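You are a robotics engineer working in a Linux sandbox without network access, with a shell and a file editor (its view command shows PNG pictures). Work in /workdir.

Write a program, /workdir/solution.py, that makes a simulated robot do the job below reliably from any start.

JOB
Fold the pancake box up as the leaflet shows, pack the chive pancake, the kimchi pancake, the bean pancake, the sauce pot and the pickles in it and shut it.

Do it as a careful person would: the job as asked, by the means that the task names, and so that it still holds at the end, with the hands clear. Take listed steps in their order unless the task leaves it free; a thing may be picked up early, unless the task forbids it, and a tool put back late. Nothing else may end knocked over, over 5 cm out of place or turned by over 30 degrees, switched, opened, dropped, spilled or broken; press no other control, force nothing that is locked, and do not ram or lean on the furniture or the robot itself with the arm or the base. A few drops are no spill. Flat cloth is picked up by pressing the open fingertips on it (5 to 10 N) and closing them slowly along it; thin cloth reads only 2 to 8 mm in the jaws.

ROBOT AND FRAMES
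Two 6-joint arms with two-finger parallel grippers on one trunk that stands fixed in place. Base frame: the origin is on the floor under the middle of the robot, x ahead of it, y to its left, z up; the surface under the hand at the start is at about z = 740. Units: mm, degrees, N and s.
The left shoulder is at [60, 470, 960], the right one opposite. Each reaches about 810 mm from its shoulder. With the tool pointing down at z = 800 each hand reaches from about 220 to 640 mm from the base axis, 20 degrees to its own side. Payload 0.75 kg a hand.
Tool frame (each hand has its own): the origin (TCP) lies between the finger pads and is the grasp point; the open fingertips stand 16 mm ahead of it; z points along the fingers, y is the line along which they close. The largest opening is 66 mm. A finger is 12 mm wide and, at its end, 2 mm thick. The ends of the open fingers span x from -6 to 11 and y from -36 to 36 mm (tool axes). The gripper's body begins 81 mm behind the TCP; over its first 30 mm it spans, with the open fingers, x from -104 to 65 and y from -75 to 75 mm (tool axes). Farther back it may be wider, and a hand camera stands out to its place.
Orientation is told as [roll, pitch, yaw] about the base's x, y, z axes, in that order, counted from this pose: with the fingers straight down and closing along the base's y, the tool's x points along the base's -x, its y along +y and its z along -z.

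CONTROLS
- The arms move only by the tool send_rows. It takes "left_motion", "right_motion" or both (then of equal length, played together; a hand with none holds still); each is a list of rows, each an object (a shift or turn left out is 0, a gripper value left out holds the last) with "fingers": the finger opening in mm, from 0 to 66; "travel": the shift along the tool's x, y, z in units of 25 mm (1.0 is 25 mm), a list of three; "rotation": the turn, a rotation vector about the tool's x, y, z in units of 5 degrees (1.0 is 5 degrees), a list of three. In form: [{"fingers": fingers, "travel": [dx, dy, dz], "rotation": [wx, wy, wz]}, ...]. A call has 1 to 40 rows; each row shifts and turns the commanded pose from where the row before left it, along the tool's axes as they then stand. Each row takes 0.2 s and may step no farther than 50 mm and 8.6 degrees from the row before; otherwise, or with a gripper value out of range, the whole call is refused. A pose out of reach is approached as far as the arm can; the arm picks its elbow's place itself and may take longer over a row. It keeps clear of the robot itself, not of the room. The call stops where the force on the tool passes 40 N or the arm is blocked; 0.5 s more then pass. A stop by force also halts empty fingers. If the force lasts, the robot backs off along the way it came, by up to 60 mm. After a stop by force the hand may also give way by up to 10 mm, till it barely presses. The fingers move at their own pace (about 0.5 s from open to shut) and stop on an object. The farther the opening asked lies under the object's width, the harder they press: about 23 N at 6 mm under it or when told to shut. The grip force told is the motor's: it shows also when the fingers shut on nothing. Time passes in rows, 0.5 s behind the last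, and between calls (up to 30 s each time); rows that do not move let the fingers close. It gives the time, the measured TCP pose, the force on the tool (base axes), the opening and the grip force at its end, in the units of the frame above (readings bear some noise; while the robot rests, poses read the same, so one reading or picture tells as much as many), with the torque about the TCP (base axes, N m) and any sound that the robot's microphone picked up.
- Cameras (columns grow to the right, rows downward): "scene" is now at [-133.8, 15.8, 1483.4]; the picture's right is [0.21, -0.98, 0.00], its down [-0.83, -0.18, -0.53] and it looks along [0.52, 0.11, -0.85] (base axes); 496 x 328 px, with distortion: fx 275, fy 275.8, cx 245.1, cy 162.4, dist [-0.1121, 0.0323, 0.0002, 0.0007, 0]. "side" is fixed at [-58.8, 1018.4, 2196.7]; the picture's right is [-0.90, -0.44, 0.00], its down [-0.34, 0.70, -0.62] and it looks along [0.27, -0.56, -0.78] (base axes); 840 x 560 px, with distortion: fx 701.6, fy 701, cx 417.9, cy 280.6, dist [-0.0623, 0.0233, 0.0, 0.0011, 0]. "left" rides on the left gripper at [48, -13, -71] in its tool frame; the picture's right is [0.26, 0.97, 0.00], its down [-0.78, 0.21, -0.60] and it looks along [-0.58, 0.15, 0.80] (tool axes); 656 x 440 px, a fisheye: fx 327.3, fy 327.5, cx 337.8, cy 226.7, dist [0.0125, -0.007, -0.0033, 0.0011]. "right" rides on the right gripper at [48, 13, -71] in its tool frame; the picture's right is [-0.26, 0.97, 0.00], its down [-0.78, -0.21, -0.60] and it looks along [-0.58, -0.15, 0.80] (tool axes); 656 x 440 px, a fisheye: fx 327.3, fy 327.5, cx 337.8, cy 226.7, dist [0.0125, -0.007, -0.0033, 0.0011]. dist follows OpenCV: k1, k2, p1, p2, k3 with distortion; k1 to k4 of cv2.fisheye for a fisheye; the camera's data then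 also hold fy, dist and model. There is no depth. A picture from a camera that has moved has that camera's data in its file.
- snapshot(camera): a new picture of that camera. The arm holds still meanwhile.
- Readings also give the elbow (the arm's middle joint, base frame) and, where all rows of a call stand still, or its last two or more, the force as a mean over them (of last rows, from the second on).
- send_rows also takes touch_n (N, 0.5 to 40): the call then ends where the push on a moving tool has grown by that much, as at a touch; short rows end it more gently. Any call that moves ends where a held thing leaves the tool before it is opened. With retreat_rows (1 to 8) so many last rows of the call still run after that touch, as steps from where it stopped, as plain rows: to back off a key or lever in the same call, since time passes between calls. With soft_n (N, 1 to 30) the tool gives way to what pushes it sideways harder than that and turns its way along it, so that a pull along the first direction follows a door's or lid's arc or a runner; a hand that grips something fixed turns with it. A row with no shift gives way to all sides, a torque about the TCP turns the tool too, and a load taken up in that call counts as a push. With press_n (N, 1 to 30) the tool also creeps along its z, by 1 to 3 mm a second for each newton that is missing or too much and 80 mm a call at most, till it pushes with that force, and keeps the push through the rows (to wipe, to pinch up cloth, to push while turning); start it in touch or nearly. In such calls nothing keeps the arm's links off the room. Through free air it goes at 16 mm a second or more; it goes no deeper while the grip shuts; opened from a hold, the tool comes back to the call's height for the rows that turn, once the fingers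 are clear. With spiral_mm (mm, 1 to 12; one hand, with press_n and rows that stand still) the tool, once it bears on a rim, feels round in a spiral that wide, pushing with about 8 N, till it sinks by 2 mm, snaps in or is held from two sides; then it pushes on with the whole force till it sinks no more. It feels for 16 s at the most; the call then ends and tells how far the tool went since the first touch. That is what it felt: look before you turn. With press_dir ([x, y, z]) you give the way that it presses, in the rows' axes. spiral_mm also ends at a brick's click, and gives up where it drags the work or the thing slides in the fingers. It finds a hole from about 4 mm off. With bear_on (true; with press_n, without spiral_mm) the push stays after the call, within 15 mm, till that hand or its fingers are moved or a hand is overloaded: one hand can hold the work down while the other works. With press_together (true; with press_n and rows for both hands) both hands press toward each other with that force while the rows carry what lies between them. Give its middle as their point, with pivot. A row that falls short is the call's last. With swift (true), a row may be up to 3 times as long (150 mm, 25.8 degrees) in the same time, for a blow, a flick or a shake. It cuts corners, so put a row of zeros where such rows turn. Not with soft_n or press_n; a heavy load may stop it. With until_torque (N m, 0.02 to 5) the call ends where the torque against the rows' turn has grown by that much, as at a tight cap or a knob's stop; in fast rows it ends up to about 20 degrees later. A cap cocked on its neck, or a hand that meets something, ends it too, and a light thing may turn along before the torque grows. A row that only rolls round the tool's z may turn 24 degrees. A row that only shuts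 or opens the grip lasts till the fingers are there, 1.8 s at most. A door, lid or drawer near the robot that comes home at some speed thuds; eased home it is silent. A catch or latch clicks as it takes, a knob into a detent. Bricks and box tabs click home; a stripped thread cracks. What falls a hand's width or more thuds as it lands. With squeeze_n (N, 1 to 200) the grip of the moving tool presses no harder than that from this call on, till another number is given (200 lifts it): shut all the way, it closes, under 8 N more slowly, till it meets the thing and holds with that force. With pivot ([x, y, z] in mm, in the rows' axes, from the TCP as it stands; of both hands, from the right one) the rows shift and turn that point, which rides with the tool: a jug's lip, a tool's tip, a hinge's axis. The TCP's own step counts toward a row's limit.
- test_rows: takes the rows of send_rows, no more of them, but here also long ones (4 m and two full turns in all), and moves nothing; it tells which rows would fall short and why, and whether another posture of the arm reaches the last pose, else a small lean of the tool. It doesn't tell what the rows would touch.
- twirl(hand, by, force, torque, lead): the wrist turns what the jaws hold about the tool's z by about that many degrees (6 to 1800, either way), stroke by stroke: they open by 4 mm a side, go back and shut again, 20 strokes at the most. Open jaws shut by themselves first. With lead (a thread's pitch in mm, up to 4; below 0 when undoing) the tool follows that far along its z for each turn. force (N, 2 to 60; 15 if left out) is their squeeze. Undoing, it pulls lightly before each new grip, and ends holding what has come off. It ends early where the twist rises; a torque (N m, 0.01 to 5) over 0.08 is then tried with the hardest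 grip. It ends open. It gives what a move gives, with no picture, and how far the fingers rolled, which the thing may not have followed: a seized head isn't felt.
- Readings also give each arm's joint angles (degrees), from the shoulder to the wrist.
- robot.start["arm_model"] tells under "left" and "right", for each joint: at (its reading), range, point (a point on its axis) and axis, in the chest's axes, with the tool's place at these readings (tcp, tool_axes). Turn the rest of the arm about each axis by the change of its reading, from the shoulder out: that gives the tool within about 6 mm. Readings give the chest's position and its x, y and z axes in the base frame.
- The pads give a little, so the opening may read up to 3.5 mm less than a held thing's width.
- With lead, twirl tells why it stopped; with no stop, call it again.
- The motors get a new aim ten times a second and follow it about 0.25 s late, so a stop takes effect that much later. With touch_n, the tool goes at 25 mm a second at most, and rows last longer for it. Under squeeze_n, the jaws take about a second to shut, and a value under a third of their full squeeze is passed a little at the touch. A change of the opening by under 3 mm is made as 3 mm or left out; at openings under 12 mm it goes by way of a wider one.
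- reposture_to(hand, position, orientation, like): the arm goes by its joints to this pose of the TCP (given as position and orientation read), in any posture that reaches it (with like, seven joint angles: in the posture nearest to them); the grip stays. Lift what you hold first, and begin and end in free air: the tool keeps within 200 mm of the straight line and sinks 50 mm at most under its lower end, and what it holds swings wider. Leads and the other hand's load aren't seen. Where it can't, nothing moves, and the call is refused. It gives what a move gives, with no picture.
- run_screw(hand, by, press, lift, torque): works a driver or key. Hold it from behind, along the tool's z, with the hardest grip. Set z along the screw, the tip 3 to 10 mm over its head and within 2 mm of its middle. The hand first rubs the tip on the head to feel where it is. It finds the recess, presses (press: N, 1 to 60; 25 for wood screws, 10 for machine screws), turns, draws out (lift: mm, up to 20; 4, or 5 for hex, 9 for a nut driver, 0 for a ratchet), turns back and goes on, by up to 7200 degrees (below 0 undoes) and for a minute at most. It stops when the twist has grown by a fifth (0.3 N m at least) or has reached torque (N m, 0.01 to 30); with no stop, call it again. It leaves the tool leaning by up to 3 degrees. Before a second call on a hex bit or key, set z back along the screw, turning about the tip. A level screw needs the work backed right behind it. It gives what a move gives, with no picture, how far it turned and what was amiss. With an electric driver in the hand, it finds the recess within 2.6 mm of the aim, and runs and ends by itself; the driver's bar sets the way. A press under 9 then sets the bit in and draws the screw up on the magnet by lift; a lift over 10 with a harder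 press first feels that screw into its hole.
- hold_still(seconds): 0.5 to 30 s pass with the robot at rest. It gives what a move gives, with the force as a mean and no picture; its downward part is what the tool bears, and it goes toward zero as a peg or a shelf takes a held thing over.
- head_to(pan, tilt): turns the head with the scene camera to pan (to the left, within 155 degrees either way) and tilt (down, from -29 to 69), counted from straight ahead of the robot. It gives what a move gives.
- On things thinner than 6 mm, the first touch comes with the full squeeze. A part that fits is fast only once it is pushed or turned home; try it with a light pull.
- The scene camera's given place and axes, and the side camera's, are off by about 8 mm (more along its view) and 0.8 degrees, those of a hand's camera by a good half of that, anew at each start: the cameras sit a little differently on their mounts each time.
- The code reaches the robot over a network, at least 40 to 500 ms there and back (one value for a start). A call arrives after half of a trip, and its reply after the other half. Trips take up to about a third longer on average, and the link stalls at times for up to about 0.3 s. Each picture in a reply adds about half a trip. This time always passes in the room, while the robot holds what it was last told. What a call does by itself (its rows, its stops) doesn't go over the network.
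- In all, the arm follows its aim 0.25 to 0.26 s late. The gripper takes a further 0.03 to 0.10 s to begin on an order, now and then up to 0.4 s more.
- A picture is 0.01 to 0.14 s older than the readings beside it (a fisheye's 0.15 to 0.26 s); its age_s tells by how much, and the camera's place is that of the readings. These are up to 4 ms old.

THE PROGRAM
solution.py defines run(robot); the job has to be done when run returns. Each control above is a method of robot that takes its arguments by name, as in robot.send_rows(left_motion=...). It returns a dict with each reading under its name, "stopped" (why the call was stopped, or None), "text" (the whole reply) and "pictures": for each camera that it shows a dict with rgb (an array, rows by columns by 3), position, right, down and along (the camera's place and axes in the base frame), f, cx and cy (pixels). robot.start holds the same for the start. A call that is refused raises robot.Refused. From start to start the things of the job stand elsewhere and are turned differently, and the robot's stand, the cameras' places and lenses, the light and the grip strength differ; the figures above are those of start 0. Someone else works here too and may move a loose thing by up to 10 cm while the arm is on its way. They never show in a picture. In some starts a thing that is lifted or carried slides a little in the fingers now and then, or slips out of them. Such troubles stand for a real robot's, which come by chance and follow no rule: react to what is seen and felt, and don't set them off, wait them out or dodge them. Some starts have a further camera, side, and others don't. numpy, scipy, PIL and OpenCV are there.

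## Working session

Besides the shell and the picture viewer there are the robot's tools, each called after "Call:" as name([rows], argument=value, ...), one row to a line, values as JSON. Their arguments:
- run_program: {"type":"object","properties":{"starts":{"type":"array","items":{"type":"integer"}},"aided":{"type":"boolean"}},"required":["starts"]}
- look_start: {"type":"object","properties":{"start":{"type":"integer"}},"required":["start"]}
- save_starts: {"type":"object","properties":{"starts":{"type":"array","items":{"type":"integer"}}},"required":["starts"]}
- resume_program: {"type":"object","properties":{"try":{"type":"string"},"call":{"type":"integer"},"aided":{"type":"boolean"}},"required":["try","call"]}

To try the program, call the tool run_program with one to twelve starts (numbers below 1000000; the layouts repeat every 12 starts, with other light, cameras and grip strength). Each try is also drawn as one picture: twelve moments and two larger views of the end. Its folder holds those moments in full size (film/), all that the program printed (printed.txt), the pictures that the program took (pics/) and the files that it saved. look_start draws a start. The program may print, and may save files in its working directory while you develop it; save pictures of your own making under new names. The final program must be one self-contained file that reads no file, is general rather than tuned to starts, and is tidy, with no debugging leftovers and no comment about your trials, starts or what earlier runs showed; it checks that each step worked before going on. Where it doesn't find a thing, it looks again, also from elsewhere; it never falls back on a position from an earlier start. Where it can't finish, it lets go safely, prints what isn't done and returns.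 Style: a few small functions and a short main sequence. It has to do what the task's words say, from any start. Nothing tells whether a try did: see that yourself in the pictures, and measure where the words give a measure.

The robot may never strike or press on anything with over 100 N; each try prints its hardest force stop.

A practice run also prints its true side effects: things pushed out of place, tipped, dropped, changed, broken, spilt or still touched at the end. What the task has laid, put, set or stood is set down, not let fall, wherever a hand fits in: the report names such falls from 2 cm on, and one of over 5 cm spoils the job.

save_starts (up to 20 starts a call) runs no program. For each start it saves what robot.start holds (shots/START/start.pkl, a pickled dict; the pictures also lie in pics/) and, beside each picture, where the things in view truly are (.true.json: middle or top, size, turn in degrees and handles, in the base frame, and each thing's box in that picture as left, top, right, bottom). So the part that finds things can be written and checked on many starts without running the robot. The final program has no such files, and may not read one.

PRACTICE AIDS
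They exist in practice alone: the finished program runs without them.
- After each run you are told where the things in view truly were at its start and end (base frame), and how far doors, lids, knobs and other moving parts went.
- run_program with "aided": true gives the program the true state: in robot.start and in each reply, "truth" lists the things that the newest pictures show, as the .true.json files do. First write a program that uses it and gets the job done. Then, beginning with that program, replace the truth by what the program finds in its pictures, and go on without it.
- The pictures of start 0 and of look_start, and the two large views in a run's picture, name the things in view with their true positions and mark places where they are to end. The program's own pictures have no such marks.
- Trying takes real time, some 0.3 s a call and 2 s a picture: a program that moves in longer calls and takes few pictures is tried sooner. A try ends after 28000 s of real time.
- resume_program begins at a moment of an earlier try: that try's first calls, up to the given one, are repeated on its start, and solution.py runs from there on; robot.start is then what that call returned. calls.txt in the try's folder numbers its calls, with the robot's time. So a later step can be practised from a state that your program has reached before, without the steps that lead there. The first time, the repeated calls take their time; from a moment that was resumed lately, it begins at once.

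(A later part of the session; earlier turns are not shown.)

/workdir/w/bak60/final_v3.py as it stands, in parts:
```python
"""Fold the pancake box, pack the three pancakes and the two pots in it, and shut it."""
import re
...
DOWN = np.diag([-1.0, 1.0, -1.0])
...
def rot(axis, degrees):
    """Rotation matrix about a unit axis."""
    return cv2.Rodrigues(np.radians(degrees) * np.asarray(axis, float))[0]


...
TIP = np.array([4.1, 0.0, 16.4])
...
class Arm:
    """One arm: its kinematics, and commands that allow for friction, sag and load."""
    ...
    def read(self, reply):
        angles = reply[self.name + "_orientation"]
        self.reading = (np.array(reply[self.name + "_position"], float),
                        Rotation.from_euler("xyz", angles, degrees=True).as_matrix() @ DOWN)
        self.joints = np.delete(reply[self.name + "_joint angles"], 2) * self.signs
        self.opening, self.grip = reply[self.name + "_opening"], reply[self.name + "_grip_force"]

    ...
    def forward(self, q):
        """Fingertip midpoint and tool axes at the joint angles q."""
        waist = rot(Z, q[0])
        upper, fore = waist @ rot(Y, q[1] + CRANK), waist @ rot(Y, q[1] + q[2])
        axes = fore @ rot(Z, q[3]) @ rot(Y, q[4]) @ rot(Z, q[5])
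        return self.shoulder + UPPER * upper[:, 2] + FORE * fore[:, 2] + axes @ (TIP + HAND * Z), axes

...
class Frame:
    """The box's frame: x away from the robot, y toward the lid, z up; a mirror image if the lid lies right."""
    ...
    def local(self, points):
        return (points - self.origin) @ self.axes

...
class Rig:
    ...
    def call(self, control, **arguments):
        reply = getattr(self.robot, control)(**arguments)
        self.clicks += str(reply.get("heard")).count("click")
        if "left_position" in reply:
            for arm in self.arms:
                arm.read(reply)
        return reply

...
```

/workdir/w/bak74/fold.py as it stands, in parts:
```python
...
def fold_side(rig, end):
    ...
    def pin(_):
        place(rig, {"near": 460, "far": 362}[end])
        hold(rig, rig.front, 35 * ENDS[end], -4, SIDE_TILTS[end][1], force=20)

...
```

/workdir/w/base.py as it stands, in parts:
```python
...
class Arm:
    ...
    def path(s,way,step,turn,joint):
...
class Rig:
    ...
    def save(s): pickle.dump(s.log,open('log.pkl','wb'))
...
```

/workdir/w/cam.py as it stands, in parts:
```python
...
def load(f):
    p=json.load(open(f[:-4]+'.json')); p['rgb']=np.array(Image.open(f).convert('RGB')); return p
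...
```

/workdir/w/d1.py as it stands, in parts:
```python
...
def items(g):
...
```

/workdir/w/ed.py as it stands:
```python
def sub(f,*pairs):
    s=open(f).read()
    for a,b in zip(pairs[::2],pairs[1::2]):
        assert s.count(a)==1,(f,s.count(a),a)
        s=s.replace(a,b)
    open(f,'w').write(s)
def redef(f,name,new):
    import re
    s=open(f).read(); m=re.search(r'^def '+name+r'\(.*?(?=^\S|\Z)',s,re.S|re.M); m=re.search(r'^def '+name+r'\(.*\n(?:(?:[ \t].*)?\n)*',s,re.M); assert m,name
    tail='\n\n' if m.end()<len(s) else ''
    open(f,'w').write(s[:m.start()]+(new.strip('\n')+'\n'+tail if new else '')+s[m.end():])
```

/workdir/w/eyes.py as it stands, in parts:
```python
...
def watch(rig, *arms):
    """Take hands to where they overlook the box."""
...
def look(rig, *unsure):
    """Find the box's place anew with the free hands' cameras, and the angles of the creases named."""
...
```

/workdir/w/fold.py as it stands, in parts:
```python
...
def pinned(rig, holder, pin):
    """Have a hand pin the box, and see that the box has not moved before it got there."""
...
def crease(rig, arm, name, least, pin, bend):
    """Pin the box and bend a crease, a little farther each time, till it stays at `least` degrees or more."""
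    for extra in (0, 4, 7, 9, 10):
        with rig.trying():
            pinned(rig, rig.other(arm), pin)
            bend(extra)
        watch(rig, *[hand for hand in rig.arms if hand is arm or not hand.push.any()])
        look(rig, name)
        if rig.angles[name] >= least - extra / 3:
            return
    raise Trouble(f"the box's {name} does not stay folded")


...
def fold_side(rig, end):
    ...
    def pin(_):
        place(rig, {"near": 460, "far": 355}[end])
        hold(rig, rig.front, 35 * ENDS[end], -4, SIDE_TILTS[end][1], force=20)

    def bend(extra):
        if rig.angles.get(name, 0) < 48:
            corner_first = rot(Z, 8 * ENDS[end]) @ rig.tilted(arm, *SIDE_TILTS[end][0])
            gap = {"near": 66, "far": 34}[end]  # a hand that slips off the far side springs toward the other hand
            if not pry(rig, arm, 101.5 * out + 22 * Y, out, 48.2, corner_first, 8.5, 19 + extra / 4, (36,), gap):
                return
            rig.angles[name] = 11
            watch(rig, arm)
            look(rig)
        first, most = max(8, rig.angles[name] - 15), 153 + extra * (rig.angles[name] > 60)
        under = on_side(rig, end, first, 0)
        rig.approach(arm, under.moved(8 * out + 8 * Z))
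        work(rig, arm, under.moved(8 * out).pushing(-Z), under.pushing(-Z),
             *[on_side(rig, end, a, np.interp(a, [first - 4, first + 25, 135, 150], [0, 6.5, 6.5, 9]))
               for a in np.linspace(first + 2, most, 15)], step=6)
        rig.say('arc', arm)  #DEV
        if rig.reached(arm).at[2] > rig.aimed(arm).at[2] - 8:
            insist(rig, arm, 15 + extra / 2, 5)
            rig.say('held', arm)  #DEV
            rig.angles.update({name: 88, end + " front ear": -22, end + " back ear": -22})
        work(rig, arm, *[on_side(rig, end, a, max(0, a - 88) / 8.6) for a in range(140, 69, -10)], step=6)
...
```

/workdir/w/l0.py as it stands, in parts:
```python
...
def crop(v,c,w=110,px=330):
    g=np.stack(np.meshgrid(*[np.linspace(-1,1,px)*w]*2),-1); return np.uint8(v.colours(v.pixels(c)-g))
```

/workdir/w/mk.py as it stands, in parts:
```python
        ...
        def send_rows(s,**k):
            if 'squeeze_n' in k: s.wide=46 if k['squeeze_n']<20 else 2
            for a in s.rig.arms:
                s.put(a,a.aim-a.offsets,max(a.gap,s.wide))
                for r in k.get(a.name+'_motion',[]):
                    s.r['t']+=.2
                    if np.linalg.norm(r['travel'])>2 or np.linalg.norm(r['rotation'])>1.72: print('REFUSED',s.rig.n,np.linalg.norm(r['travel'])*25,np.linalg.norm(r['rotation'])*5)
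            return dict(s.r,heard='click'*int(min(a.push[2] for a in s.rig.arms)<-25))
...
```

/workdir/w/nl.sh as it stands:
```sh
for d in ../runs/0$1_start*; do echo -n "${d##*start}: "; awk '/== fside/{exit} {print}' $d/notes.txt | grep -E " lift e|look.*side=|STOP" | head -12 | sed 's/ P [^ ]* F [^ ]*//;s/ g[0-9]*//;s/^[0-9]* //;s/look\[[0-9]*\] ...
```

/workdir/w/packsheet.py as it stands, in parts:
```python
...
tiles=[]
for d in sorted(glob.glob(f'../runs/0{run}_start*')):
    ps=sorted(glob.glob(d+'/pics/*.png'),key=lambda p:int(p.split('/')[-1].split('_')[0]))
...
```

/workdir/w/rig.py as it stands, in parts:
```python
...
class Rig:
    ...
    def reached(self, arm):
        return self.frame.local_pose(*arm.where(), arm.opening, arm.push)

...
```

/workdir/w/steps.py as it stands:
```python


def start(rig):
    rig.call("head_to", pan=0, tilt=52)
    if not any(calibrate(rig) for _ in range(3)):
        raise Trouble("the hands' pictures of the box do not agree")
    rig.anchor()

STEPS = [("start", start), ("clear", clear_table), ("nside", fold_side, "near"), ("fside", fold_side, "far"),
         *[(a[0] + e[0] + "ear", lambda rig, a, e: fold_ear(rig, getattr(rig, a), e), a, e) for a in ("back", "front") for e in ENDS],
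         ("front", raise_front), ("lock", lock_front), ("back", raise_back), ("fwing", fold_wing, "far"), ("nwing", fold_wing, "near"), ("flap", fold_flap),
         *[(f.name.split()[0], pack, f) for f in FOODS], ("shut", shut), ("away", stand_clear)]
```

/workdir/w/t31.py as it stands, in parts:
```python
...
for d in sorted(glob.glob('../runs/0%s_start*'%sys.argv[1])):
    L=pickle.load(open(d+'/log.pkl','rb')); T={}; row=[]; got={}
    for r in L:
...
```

```bash
cd /workdir/w && cp bak60/final_v3.py ../solution.py; sh nl.sh 76 | cut -c1-260
```

```text
124: lift e -2,1,-1| near=92/91| STOP 162 | far=0|lift e -1,4,-1 box -2,-1,1,0| far=94/94|
169: lift e -3,1,-4| near=91/90| STOP 153 | far=-0|lift e -2,3,-2 box -4,-1,2,0| far=94/93|
178: lift e 45,23,5| near=-1/0|lift e 9,3,7 box 4,-3,-2,0| near=10/15| near=92/91|lift e -56,-26,-16 box 4,-3,0,0| far=1/1|lift e -2,5,-3 box -5,-1,1,0| far=94/94|
185: lift e 1,1,4| near=9/13| near=94/93|lift e -2,5,-3 box -6,-4,3,0| far=92/92|
203: lift e -3,1,-3| near=93/92| STOP 164 | far=-0|lift e -54,-24,-16 box -1,-4,2,0| far=0/0 box 2,2,0,0|lift e -59,-21,-16 box -7,-6,3,0| STOP 198 |
205: lift e -3,1,-5 box -1,2,0,0| near=90/89|lift e -58,-26,-15 box -3,-2,2,0| far=2/3|lift e -30,-8,-13 box -5,-1,2,0| far=15/28 box -3,1,0,0| far=80/79 box -1,2,1,0| far=80/80 box 0,2,0,0| far=82/81| far=81/81|
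```

```bash
cd /workdir/w; awk '/== nside/{f=1} f' ../runs/076_start205/notes.txt | cut -c1-170 | head -40; echo; for s in 124 169 203; do awk '/== nside/{f=1} f' ../runs/076_start$s/notes.txt | grep -B2 STOP | cut -c1-200; echo; done; awk '/== nside/{f=1} f' ../runs/076_start185/notes.txt | cut -c1-170 | tail -8
```

```text
123 == nside t=229
125 place 111 1.6 box -1,2,0,0
129 drag e -4,4,-1 P -6,0,-13 F 5,1,8 g0 box 13,-1,1,0
129 drag e 2,-7,0 P -6,0,-13 F 9,2,11 g0 box 13,-1,1,0
133 look[282] 
133 place 13 0.8
137 drag e -7,1,-1 P -6,0,-13 F 8,-3,7 g0
137 drag e -2,-2,0 P -6,0,-13 F 9,4,10 g0
141 look[235] 
141 place 1 0.8
148 look[130] 
153 in e -2,4,0 P -19,0,-2 F 12,1,6 g36 box -2,1,1,0
154 lift e -58,-26,-15 P -19,0,-3 F -8,7,1 g34 box -3,-2,2,0
158 look[124] far side=2/3
164 in e -1,3,0 P -20,0,-2 F 13,3,6 g37
165 lift e -30,-8,-13 P -20,0,-3 F 6,2,2 g35 box -5,-1,2,0
169 look[101] far side=15/28 box -3,1,0,0
175 arc e 7,1,5 P -4,0,-8 F 8,-1,16 g30 box -4,1,1,0
179 held e 6,1,4 P -8,0,-15 F 10,-4,22 g30 box -5,1,1,0
183 look[107] far side=80/79 far front ear=-22/-0 far back ear=-22/0 box -1,2,1,0
189 arc e 13,0,8 P -3,0,-8 F 7,-1,17 g29 box -1,2,1,0
193 held e 12,0,6 P -6,0,-17 F 8,-3,26 g30 box -1,2,1,0
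197 look[105] far side=80/80 far front ear=-22/-1 far back ear=-22/-1 box 0,2,0,0
201 arc e 11,1,11 P -3,0,-9 F 6,-1,19 g32 box 0,2,0,0
205 held e 12,1,8 P -6,0,-19 F 6,-1,25 g30 box -1,2,0,0
209 look[111] far side=82/81 far front ear=-22/-1 far back ear=-22/-1
215 arc e 11,-3,10 P -3,0,-9 F 5,-1,19 g31
219 held e 10,-2,8 P -6,0,-19 F 9,-3,27 g31
223 look[119] far side=81/81 far front ear=-22/-1 far back ear=-22/-1
223 TROUBLE the box's far side does not stay folded

149 place 1 0.3 box 2,0,0,0
156 look[167] near back ear=-23/-32
  STOP 162 stopped in row 15 (left hand): the force on the tool passed its limit at 40 N (the reading

146 look[146] 
152 in e 0,2,0 P -19,0,-2 F 13,2,5 g36
  STOP 153 stopped in row 2 (left hand): the force on the tool passed its limit at 40 N (the readings

154 place 4 1.4
161 look[141] near back ear=-22/-34 box 1,2,0,0
  STOP 164 stopped in row 13 (left hand): the force on the tool passed its limit at 40 N (the reading
--
195 in e 0,3,1 P -21,0,-2 F 15,2,6 g36 box 0,2,0,0
196 lift e -59,-21,-16 P -21,0,-4 F -8,10,4 g34 box -7,-6,3,0
  STOP 198 stopped in row 5 (right hand): the force on the tool passed its limit at 40 N (the reading

167 look[119] near front ear=-22/-37
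171 in e 1,2,2 P -19,0,-2 F 11,4,8 g36
172 lift e -2,5,-3 P -19,0,-3 F 11,4,4 g36 box -6,-4,3,0
176 look[113] near back ear=-23/-37
182 arc e 6,1,5 P -4,0,-8 F 8,-3,14 g30 box -1,-2,1,0
186 held e -1,2,-3 P -7,0,-13 F 10,-6,12 g31 box -1,-2,1,0
190 look[104] near back ear=-23/-37 far side=92/92 far front ear=-22/-35 far back ear=-22/-34
190 == fside t=393
```

```bash
cd /workdir/w && export OMP_NUM_THREADS=1; for d in ../runs/072_start* ../runs/076_start*; do echo -n "${d##*/}: "; awk '/== fside/{exit} {print}' $d/notes.txt | grep -E " (arc|held) e" | head -4 | sed 's/ g[0-9]*//;s/^[0-9]* //;s/ box.*//;s/\(arc e [^ ]*\).*/\1/' | tr '\n' '|'; echo; done; grep -n "log" dev.py | head -8 | cut -c1-220
```

```text
072_start180: arc e -1,-2,5|held e 2,-1,0 P 6,0,-13 F -3,-2,11|arc e 3,3,5|held e -2,4,-3 P -6,0,-12 F 7,-3,15|
072_start181: arc e -1,1,3|held e 2,2,-2 P 5,0,-10 F -4,1,11|arc e 3,2,5|held e -2,2,-4 P -6,0,-12 F 5,-1,13|
072_start182: arc e -1,-1,5|held e 2,0,-1 P 6,0,-13 F -2,-3,11|arc e 2,2,6|held e -4,2,-4 P -6,0,-12 F 7,-4,12|
072_start183: arc e 0,0,4|held e 3,1,-1 P 5,0,-11 F -5,2,11|arc e 4,1,5|held e -2,2,-4 P -6,0,-13 F 10,-6,14|
072_start184: arc e -1,0,3|held e 2,0,-2 P 6,0,-11 F -4,0,11|arc e 2,3,6|held e -3,3,-3 P -6,0,-12 F 7,-1,15|
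072_start185: arc e -3,1,3|held e 0,1,-3 P 6,0,-11 F -5,1,10|arc e 2,2,4|held e -4,3,-4 P -6,0,-12 F 6,-3,12|
072_start186: arc e 0,1,3|held e 2,1,-2 P 5,0,-10 F -6,2,11|arc e 4,1,5|held e -2,2,-4 P -6,0,-12 F 9,-5,13|
072_start187: arc e 0,-1,4|held e 3,0,-1 P 5,0,-11 F -3,-1,10|arc e 4,3,5|held e -2,4,-3 P -7,0,-13 F 9,-5,14|
072_start188: arc e 0,-1,4|held e 2,-1,-1 P 6,0,-11 F -3,-1,11|arc e 7,4,4|held e 1,4,-4 P -7,0,-13 F 11,-6,13|
072_start189: arc e 0,-2,5|held e 3,-1,-1 P 7,0,-13 F -4,-2,11|arc e 3,2,6|held e -2,2,-3 P -7,0,-13 F 7,-4,13|
072_start190: arc e 0,0,4|held e 3,0,-2 P 6,0,-11 F -3,-1,10|arc e 3,5,6|held e -3,5,-2 P -6,0,-13 F 7,-4,14|
072_start191: arc e 0,-1,5|held e 3,-1,-1 P 6,0,-12 F -3,-1,11|arc e 3,1,5|held e -2,2,-3 P -6,0,-12 F 9,-5,13|
076_start124: arc e 0,-2,4|held e 3,-2,-1 P 5,0,-10 F -4,0,11|arc e 4,0,6|held e -2,0,-3 P -7,0,-13 F 9,-6,14|
076_start169: arc e 1,0,4|held e 3,0,0 P 6,0,-12 F -3,-1,12|arc e 4,0,4|held e -2,0,-5 P -6,0,-12 F 5,-3,12|
076_start178: arc e 0,1,3|held e 2,1,-2 P 5,0,-10 F -3,-2,11|arc e 6,0,5|held e 0,1,-4 P -7,0,-14 F 8,-4,14|
076_start185: arc e -2,-1,3|held e 1,-1,-3 P 6,0,-11 F -5,-1,12|arc e 6,1,5|held e -1,2,-3 P -7,0,-13 F 10,-6,12|
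076_start203: arc e -2,0,3|held e 1,0,-2 P 6,0,-12 F -4,-1,11|
076_start205: arc e 1,-1,5|held e 3,-1,1 P 6,0,-12 F -4,-1,11|arc e 7,1,5|held e 6,1,4 P -8,0,-15 F 10,-4,22|
32:        super().__init__(robot); s.truth={}; s.fresh=set(); s.log=[]; s.n=0; s.worst={}; s.looks=[]; s.views=[]; s.known={}; s.recent={}; s.told={}; s.stand=None; s.step=''; s.mock=type(robot).__name__=='Mock'; s.note
33:    def __getstate__(s): return {k:v for k,v in s.__dict__.items() if k not in('robot','log','looks','mock','views')}
42:        s.log.append({**{k:v for k,v in r.items() if k!='pictures' or KEEP},'n':s.n,'step':s.step,'aim':[a.aim for a in s.arms],'q':[a.joints+a.offsets for a in s.arms]})
122:    finally: pickle.dump(g.log,open('log.pkl','wb')); pickle.dump(g.looks,open('looks.pkl','wb')); pickle.dump(g.views,open('views.pkl','wb'))
```

```bash
cd /workdir/w && export OMP_NUM_THREADS=1; cat > t41.py <<'EOF'
# far side: holder's force readings in the pry, hands' relative place and forces at arc/held
import sys; sys.path.insert(0,'bak60')
from final_v3 import *
import pickle,glob
for run in sys.argv[1:]:
  for d in sorted(glob.glob(f'../runs/0{run}_start*')):
    log={r['n']:r for r in pickle.load(open(d+'/log.pkl','rb')) if 'left_position' in r}
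    lines=open(d+'/notes.txt').read().split('== nside')[1].split('== fside')[0].splitlines()
    flip=int(d.split('start')[1])%12 in (7,10); H,W=('right','left') if flip else ('left','right'); m=np.array([1,1 if flip else -1,1])
    def tip(r,a): return np.array(r[a+'_position'])+Rotation.from_euler('xyz',r[a+'_orientation'],degrees=True).as_matrix()@DOWN@TIP
    f=lambda v:','.join(f'{x:.0f}' for x in v)
    s=d[-12:].replace('_start',' ')+':'; k=0
    for l in lines:
        w=l.split()
        if len(w)>2 and w[1] in('in','lift','arc','held') and w[2]=='e' and k<8:
            r=log[int(w[0])]; k+=1
            if w[1]=='in': s+=f" in x{tip(r,H)[0]:.0f} q5={r[H+'_joint angles'][5]:.0f} F{f(m*r[H+'_force'])}={np.linalg.norm(r[H+'_force']):.0f}"
            if w[1]=='arc': s+=f" | arc F{f(m*r[H+'_force'])}"
            if w[1]=='held': s+=f" held d{f(m*(tip(r,W)-tip(r,H)))} F{f(m*r[H+'_force'])}"
    print(s)
EOF
python3 t41.py 72 76
```

```text
072 180: in x401 q5=30 F-16,-4,24=29 | arc F-0,2,22 held d8,56,10 F-1,1,24
072 181: in x401 q5=32 F-16,-5,25=30 | arc F-1,1,20 held d23,58,20 F-4,-1,24
072 182: in x407 q5=31 F-14,-4,24=28 | arc F-2,-0,20 held d9,55,10 F-5,-0,20
072 183: in x385 q5=32 F-18,-7,28=35 | arc F-1,-0,25 held d21,55,16 F-7,-2,23
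072 184: in x402 q5=34 F-15,-4,30=34 | arc F-1,3,23 held d9,63,13 F-5,-2,24
072 185: in x394 q5=31 F-14,-3,22=26 in x401 q5=31 F-12,-2,20=23 | arc F-2,-1,24 held d-1,53,11 F-3,-1,23
072 186: in x388 q5=32 F-15,-6,24=29 | arc F1,2,22 held d17,52,11 F-3,0,24
072 187: in x403 q5=32 F-17,-4,26=31 | arc F0,5,20 held d8,61,13 F-4,0,19
072 188: in x391 q5=32 F-15,-2,24=28 | arc F-2,0,22 held d23,61,21 F-3,-0,23
072 189: in x393 q5=31 F-19,-8,27=34 | arc F-2,2,21 held d26,60,23 F-4,-2,24
072 190: in x396 q5=29 F-19,-8,25=33 | arc F-1,-0,24 held d15,56,18 F-5,-3,24
072 191: in x402 q5=33 F-14,-1,22=26 | arc F1,2,20 held d6,58,11 F-4,-1,23
076 124: in x389 q5=32 F-13,1,23=26 | arc F0,2,22 held d8,59,12 F-2,1,23
076 169: in x392 q5=31 F-18,-6,26=32 in x388 q5=30 F-17,-5,22=28 | arc F-1,0,23 held d18,56,19 F-1,1,22
076 178: in x388 q5=27 F-12,-1,20=23 in x394 q5=27 F-16,-6,22=28 | arc F-1,2,19 held d14,54,16 F-1,-1,21
076 185: in x387 q5=29 F-13,-1,21=24 | arc F-2,1,22 held d4,53,11 F-1,1,20
076 203: in x399 q5=32 F-14,-2,19=23 in x408 q5=32 F-9,1,17=20
076 205: in x396 q5=30 F-13,-1,22=26 in x401 q5=30 F-14,-4,23=27 | arc F0,2,21 held d20,58,28 F-4,-1,25 | arc F0,-0,24 held d20,58,27 F-5,-4,25
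```

```bash
cd /workdir/w && export OMP_NUM_THREADS=1; cat > t42.py <<'EOF'
# far side: fingertips of holder and worker in the true box frame at 'held'
import sys; sys.path.insert(0,'bak60')
from final_v3 import *
import pickle,glob
for run in sys.argv[1:]:
  for d in sorted(glob.glob(f'../runs/0{run}_start*')):
    L=[r for r in pickle.load(open(d+'/log.pkl','rb')) if 'left_position' in r]; log={r['n']:r for r in L}
    arms=[Arm(n,L[0]) for n in('left','right')]
    lines=open(d+'/notes.txt').read().split('== nside')[1].split('== fside')[0].splitlines()
    flip=int(d.split('start')[1])%12 in (7,10); f=lambda v:','.join(f'{x:.0f}' for x in v); s=d[-12:].replace('_start',' ')+':'
    for l in [l for l in lines if ' held e' in l][:2]:
        n=int(l.split()[0]); r=log[n]
        tr=[t for x in L if x['n']<=n+4 for t in x.get('truth',[]) if t.get('name')=='pancake box']
        t=tr[-1]; turn=[v for k,v in t.items() if 'turn' in k][0]
        fr=Frame(t['middle'],rot(Z,turn)@Y); tips=[fr.local(a.forward(q)[0]) for a,q in zip(arms,r['q'])]
        s+=f" H {f(tips[flip])} W {f(tips[1-flip])} |"
    print(s)
EOF
python3 t42.py 72 76; ls ../runs/076_start205/film
```

```text
00_0s.png
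01_27s.png
02_59s.png
03_79s.png
04_104s.png
05_133s.png
06_173s.png
07_218s.png
08_279s.png
09_332s.png
10_410s.png
11_495s.pngTraceback (most recent call last):
  File "/workdir/w/t42.py", line 14, in <module>
    t=tr[-1]; turn=[v for k,v in t.items() if 'turn' in k][0]
                   ~~~~~~~~~~~~~~~~~~~~~~~~~~~~~~~~~~~~~~~^^^
IndexError: list index out of range
```

```bash
cd /workdir/w && export OMP_NUM_THREADS=1; python3 - <<'EOF'
import pickle
L=pickle.load(open('../runs/076_start205/log.pkl','rb'))
print([t for x in L for t in x.get('truth',[]) if t.get('name')=='pancake box'][-1])
EOF
sed -i "s/turn=\[v for k,v in t.items() if 'turn' in k\]\[0\]/turn=[v for k,v in t.items() if 'turn' in k or 'yaw' in k][0]/; s/t\['middle'\]/[v for k,v in t.items() if k in('middle','centre','center','position')][0]/" t42.py; python3 t42.py 72 76
```

```text
{'name': 'pancake box', 'centre': [346.0, 13.0, 742.0], 'size': [203.0, 193.0, 3.0], 'yaw': 175.0, 'tilt': 0, 'foot_top_z': [740.0, 743.0]}
072 180: H 37,-5,5 W 51,52,21 |
072 181: H 34,1,6 W 50,57,20 |
072 182: H 37,-2,6 W 49,52,20 |
072 183: H 38,-6,6 W 57,50,21 |
072 184: H 40,-2,6 W 55,55,21 |
072 185: H 48,-9,5 W 59,48,20 |
072 186: H 43,-5,6 W 56,50,20 |
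072 187: H 41,-3,6 W 56,54,21 |
072 188: H 41,-5,5 W 63,53,20 |
072 189: H 35,-3,5 W 54,55,20 |
072 190: H 34,-5,5 W 50,54,21 |
072 191: H 42,-2,6 W 56,53,21 |
076 124: H 44,-3,6 W 57,52,20 |
076 169: H 39,2,6 W 51,55,19 |
076 178: H 37,-6,4 W 53,49,19 |
076 185: H 45,-9,5 W 60,49,21 |
076 203:
076 205: H 48,0,5 W 64,54,27 | H 46,1,5 W 64,54,26 |
```

```bash
cd /workdir && cat > solution.py <<'EOF'
import numpy as np
from scipy.spatial.transform import Rotation
def run(robot):
    r = robot.start
    for k in range(4):
        print(k, r["left_position"], r["left_orientation"], r["left_force"], "|", r["right_position"], r["right_force"], r["stopped"])
        if k == 0:
            robot.snapshot(camera="scene"); robot.snapshot(camera="side")
        axes = Rotation.from_euler("xyz", r["left_orientation"], degrees=True).as_matrix() @ np.diag([-1., 1, -1])
        r = robot.send_rows(left_motion=[{"rotation": (np.array([-1.0, 0, 0]) @ axes / 5).tolist()}] * 3 + [{}] * 3)
EOF
```

```text
(no output)
```

Call:
resume_program(try="076_start205", call=179, aided=true)

```text
start 205: the program ran to its end; ended at 376 s after 6 calls; force stops 0; side effects: jeon box is still touched; jeon box left side is still touched; picture: runs/077_start205/film.png
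truly, at the start (base frame, mm): pancake box middle [412.0, 69.0, 741.0], turned 172.0 degrees; chive pancake middle [338.0, 377.0, 748.0], turned -147.0 degrees; pancake box inside top [411.0, 67.0, 743.0], turned 172.0 degrees; kimchi pancake middle [484.0, 425.0, 748.0], turned 104.0 degrees; bean pancake middle [608.0, 409.0, 748.0], turned -103.0 degrees; sauce pot middle [339.0, -385.0, 752.0], turned 118.0 degrees; pickles middle [462.0, -364.0, 752.0], turned -18.0 degrees; pancake box inner wall middle [437.0, 242.0, 741.0], turned to 0.0 degrees (shut 90.0, open 0.0); pancake box wall top middle [433.0, 215.0, 741.0], turned to -0.0 degrees (shut 90.0, open 0.0); pancake box front wall middle [429.0, 188.0, 741.0], turned to -0.0 degrees (shut 90.0, open 0.0); pancake box right front ear middle [305.0, 208.0, 741.0], turned to -0.0 degrees (shut 90.0, open 0.0); pancake box back wall middle [394.0, -51.0, 741.0], turned to -0.0 degrees (shut 90.0, open 0.0); pancake box right back ear middle [270.0, -32.0, 741.0], turned to 0.0 degrees (shut 90.0, open 0.0); pancake box lid middle [378.0, -165.0, 741.0], turned to 0.0 degrees (shut 90.0, open 0.0); pancake box right lid wing middle [262.0, -152.0, 741.0], turned to 0.0 degrees (shut 90.0, open 0.0); pancake box right side middle [287.0, 87.0, 741.0], turned to 0.0 degrees (shut 90.0, open 0.0)
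truly, at the end (base frame, mm): pancake box middle [351.0, 11.0, 741.0], turned 175.0 degrees; chive pancake middle [338.0, 377.0, 748.0], turned -147.0 degrees; pancake box inside top [351.0, 10.0, 743.0], turned 175.0 degrees; kimchi pancake middle [484.0, 425.0, 748.0], turned 104.0 degrees; bean pancake middle [608.0, 409.0, 748.0], turned -103.0 degrees; sauce pot middle [392.0, -507.0, 752.0], turned 88.0 degrees; pickles middle [485.0, -422.0, 752.0], turned -18.0 degrees; pancake box left side middle [433.0, 4.0, 756.0], turned to 143.8 degrees (shut 90.0, open 0.0); pancake box left back ear middle [428.0, -114.0, 763.0], turned to -20.5 degrees (shut 90.0, open 0.0); pancake box back wall middle [341.0, -109.0, 741.0], turned to 0.0 degrees (shut 90.0, open 0.0); pancake box left front ear middle [449.0, 124.0, 764.0], turned to -20.6 degrees (shut 90.0, open 0.0); pancake box front wall middle [361.0, 132.0, 742.0], turned to 0.1 degrees (shut 90.0, open 0.0); pancake box right side middle [249.0, 20.0, 766.0], turned to 88.3 degrees (shut 90.0, open 0.0); pancake box wall top middle [364.0, 159.0, 742.0], turned to -0.0 degrees (shut 90.0, open 0.0); pancake box inner wall middle [366.0, 186.0, 742.0], turned to -0.0 degrees (shut 90.0, open 0.0); pancake box right back ear middle [229.0, -97.0, 765.0], turned to -22.9 degrees (shut 90.0, open 0.0)
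truly, parts that move: pancake box inner wall turns from 90 (shut) to 0 (open) degrees: 0 at the start, 0 to 0 on the way, -0 at the end; pancake box wall top turns from 90 (shut) to 0 (open) degrees: -0 at the start, -0 to -0 on the way, -0 at the end; pancake box front wall turns from 90 (shut) to 0 (open) degrees: -0 at the start, -0 to 0.1 on the way, 0.1 at the end; pancake box right front ear turns from 90 (shut) to 0 (open) degrees: -0 at the start, -46.2 to -0 on the way, -22.9 at the end; pancake box back wall turns from 90 (shut) to 0 (open) degrees: -0 at the start, -0 to -0 on the way, 0 at the end; pancake box right back ear turns from 90 (shut) to 0 (open) degrees: 0 at the start, -46.2 to 0 on the way, -22.9 at the end; pancake box lid turns from 90 (shut) to 0 (open) degrees: 0 at the start, 0 to 0 on the way, -0 at the end; pancake box right lid wing turns from 90 (shut) to 0 (open) degrees: 0 at the start, 0 to 0.1 on the way, 0.1 at the end
0 [399.5, 19.9, 759.0] [9.9, -34.1, -106.2] [-3.2, -0.2, 25.3] | [420.5, -51.4, 786.9] [10.1, 2.7, 22.3] None
1 [397.9, 19.7, 759.0] [11.5, -36.8, -108.1] [-1.4, 1.2, 25.0] | [419.6, -51.6, 786.1] [9.5, 3.1, 20.9] None
2 [396.9, 19.5, 758.8] [12.8, -39.4, -108.7] [-2.5, -0.7, 21.6] | [418.7, -51.5, 785.4] [9.5, 3.6, 19.1] None
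3 [395.1, 19.0, 759.0] [13.3, -42.1, -109.2] [-4.3, 2.9, 23.7] | [418.0, -51.6, 784.5] [9.4, 2.7, 19.3] None
```

```bash
cd /workdir && cp w/bak60/final_v3.py solution.py && python3 - <<'EOF'
from PIL import Image
import json,glob,numpy as np
W=Image.new('RGB',(1200,400))
for i,c in enumerate(('scene','side')):
    p=glob.glob(f'runs/077_start205/pics/*_{c}.png')[0]; j=json.load(open(p[:-3]+'json'))
    v=np.array([j['right'],j['down'],j['along']])@(np.array([400,-10,850])-j['position']); u=j['cx']+j['f']*v[0]/v[2]; w=j['cy']+j['f']*v[1]/v[2]; k=(60,90)[i]
    W.paste(Image.open(p).crop((int(u-k),int(w-k*2/3),int(u+k),int(w+k*2/3))).resize((600,400),Image.LANCZOS).point(lambda v:min(255,int(255*(v/255)**0.55))),(600*i,0))
W.save('w/a.png')
EOF
```

```text
(no output)
```

View /workdir/w/a.png

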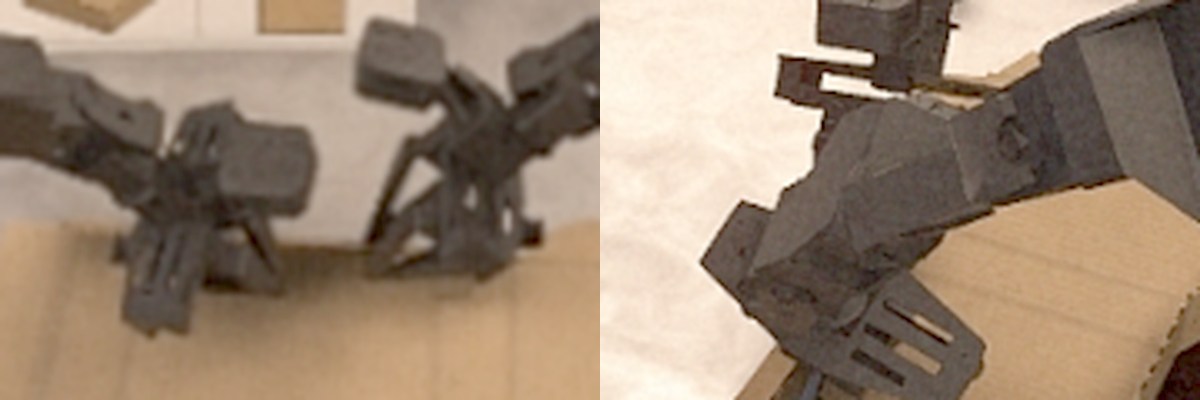

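```bash
cd /workdir/w; export OMP_NUM_THREADS=1; python3 - <<'EOF'
import pickle,numpy as np
for s,n in ((124,162),(169,153),(203,164),(203,198)):
    L={r['n']:r for r in pickle.load(open(f'../runs/076_start{s}/log.pkl','rb')) if 'left_position' in r}
    for k in (n-2,n-1,n):
        r=L[k]; print(s,k,np.round(r['left_position']),np.round(r['left_force']),np.round(r['right_position']),np.round(r['right_force']),r['right_opening'])
    print(r['stopped'][60:220])
EOF
```

```text
124 160 [391.  17. 765.] [-4.  3. 27.] [497. -25. 772.] [ 8.  4. -4.] 33.8
124 161 [391.  17. 765.] [-4.  4. 26.] [497. -24. 774.] [ 8.  6. -6.] 33.8
124 162 [392.  16. 766.] [-0.  0.  0.] [487. -28. 764.] [-4. -2.  1.] 33.8
its limit at 40 N (the readings are from after the stop); the commanded pose is now the measured one
169 151 [391.  17. 759.] [-3.  2. 22.] [503. -22. 778.] [-7. -5.  2.] 33.5
169 152 [391.  16. 759.] [-18.   6.  26.] [497. -24. 768.] [12. -2.  5.] 36.2
169 153 [392.  17. 761.] [-3.  2.  1.] [497. -25. 768.] [4. 1. 2.] 33.2
ts limit at 40 N (the readings are from after the stop); the commanded pose is now the measured one
203 162 [395.  14. 763.] [-4.  5. 27.] [496. -24. 864.] [-10.  -7.   2.] 33.5
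203 163 [395.  14. 763.] [-4.  4. 28.] [496. -25. 769.] [-8. -6.  4.] 33.5
203 164 [397.  13. 764.] [ 0. -0. -0.] [490. -26. 760.] [6. 4. 2.] 32.9
its limit at 40 N (the readings are from after the stop); the commanded pose is now the measured one
203 196 [412.  20. 762.] [-8. -0. 18.] [420.   3. 773.] [ -8. -10.   4.] 34.0
203 197 [425.  33. 762.] [ 9.  2. 20.] [437.  14. 773.] [-29. -17.  14.] 38.3
203 198 [424.  32. 763.] [ 2. -2.  1.] [470. -20. 771.] [ 3.  4. -1.] 34.3
its limit at 40 N (the readings are from after the stop); the commanded pose is now the measured one
```

```bash
cd /workdir/w && export OMP_NUM_THREADS=1 && cp bak74/pack.py pack.py && python3 - <<'EOF'
from ed import sub
sub('fold.py','"far": 355}','"far": 362}')
sub('fold.py','{"near": 66, "far": 34}','{"near": 66, "far": 44}')
sub('fold.py','''    def bend(extra):
        if rig.angles.get(name, 0) < 48:
''','''    def repin():
        """Set the holding fingers down anew if they have slid into the side's way."""
        if rig.reached(rig.front).at @ out > 41:
            watch(rig, rig.front)
            pinned(rig, rig.front, pin)

    def bend(extra):
        repin()
        if rig.angles.get(name, 0) < 48:
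''')
sub('fold.py','''            watch(rig, arm)
            look(rig)
        first, most''','''            watch(rig, arm)
            look(rig)
            repin()
        first, most''')
sub('fold.py','for extra in (0, 4, 7, 9, 10):','for extra in (0, 4, 7, 9, 10, 10, 10):')
EOF
grep -n "def fold_side" -A32 fold.py | cut -c1-140 | grep -v DEV | sed -n 9,30p; python3 mk.py steps.py until=fside
```

```text
145-    def repin():
146-        """Set the holding fingers down anew if they have slid into the side's way."""
147-        if rig.reached(rig.front).at @ out > 41:
148-            watch(rig, rig.front)
149-            pinned(rig, rig.front, pin)
150-
151-    def bend(extra):
152-        repin()
153-        if rig.angles.get(name, 0) < 48:
154-            corner_first = rot(Z, 8 * ENDS[end]) @ rig.tilted(arm, *SIDE_TILTS[end][0])
155-            gap = {"near": 66, "far": 44}[end]  # a hand that slips off the far side springs toward the other hand
156-            if not pry(rig, arm, 101.5 * out + 22 * Y, out, 48.2, corner_first, 8.5, 19 + extra / 4, (36,), gap):
157-                return
158-            rig.angles[name] = 11
159-            watch(rig, arm)
160-            look(rig)
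161-            repin()
162-        first, most = max(8, rig.angles[name] - 15), 153 + extra * (rig.angles[name] > 60)
163-        under = on_side(rig, end, first, 0)
164-        rig.approach(arm, under.moved(8 * out + 8 * Z))
165-        work(rig, arm, under.moved(8 * out).pushing(-Z), under.pushing(-Z),
166-             *[on_side(rig, end, a, np.interp(a, [first - 4, first + 25, 135, 150], [0, 6.5, 6.5, 9]))
```

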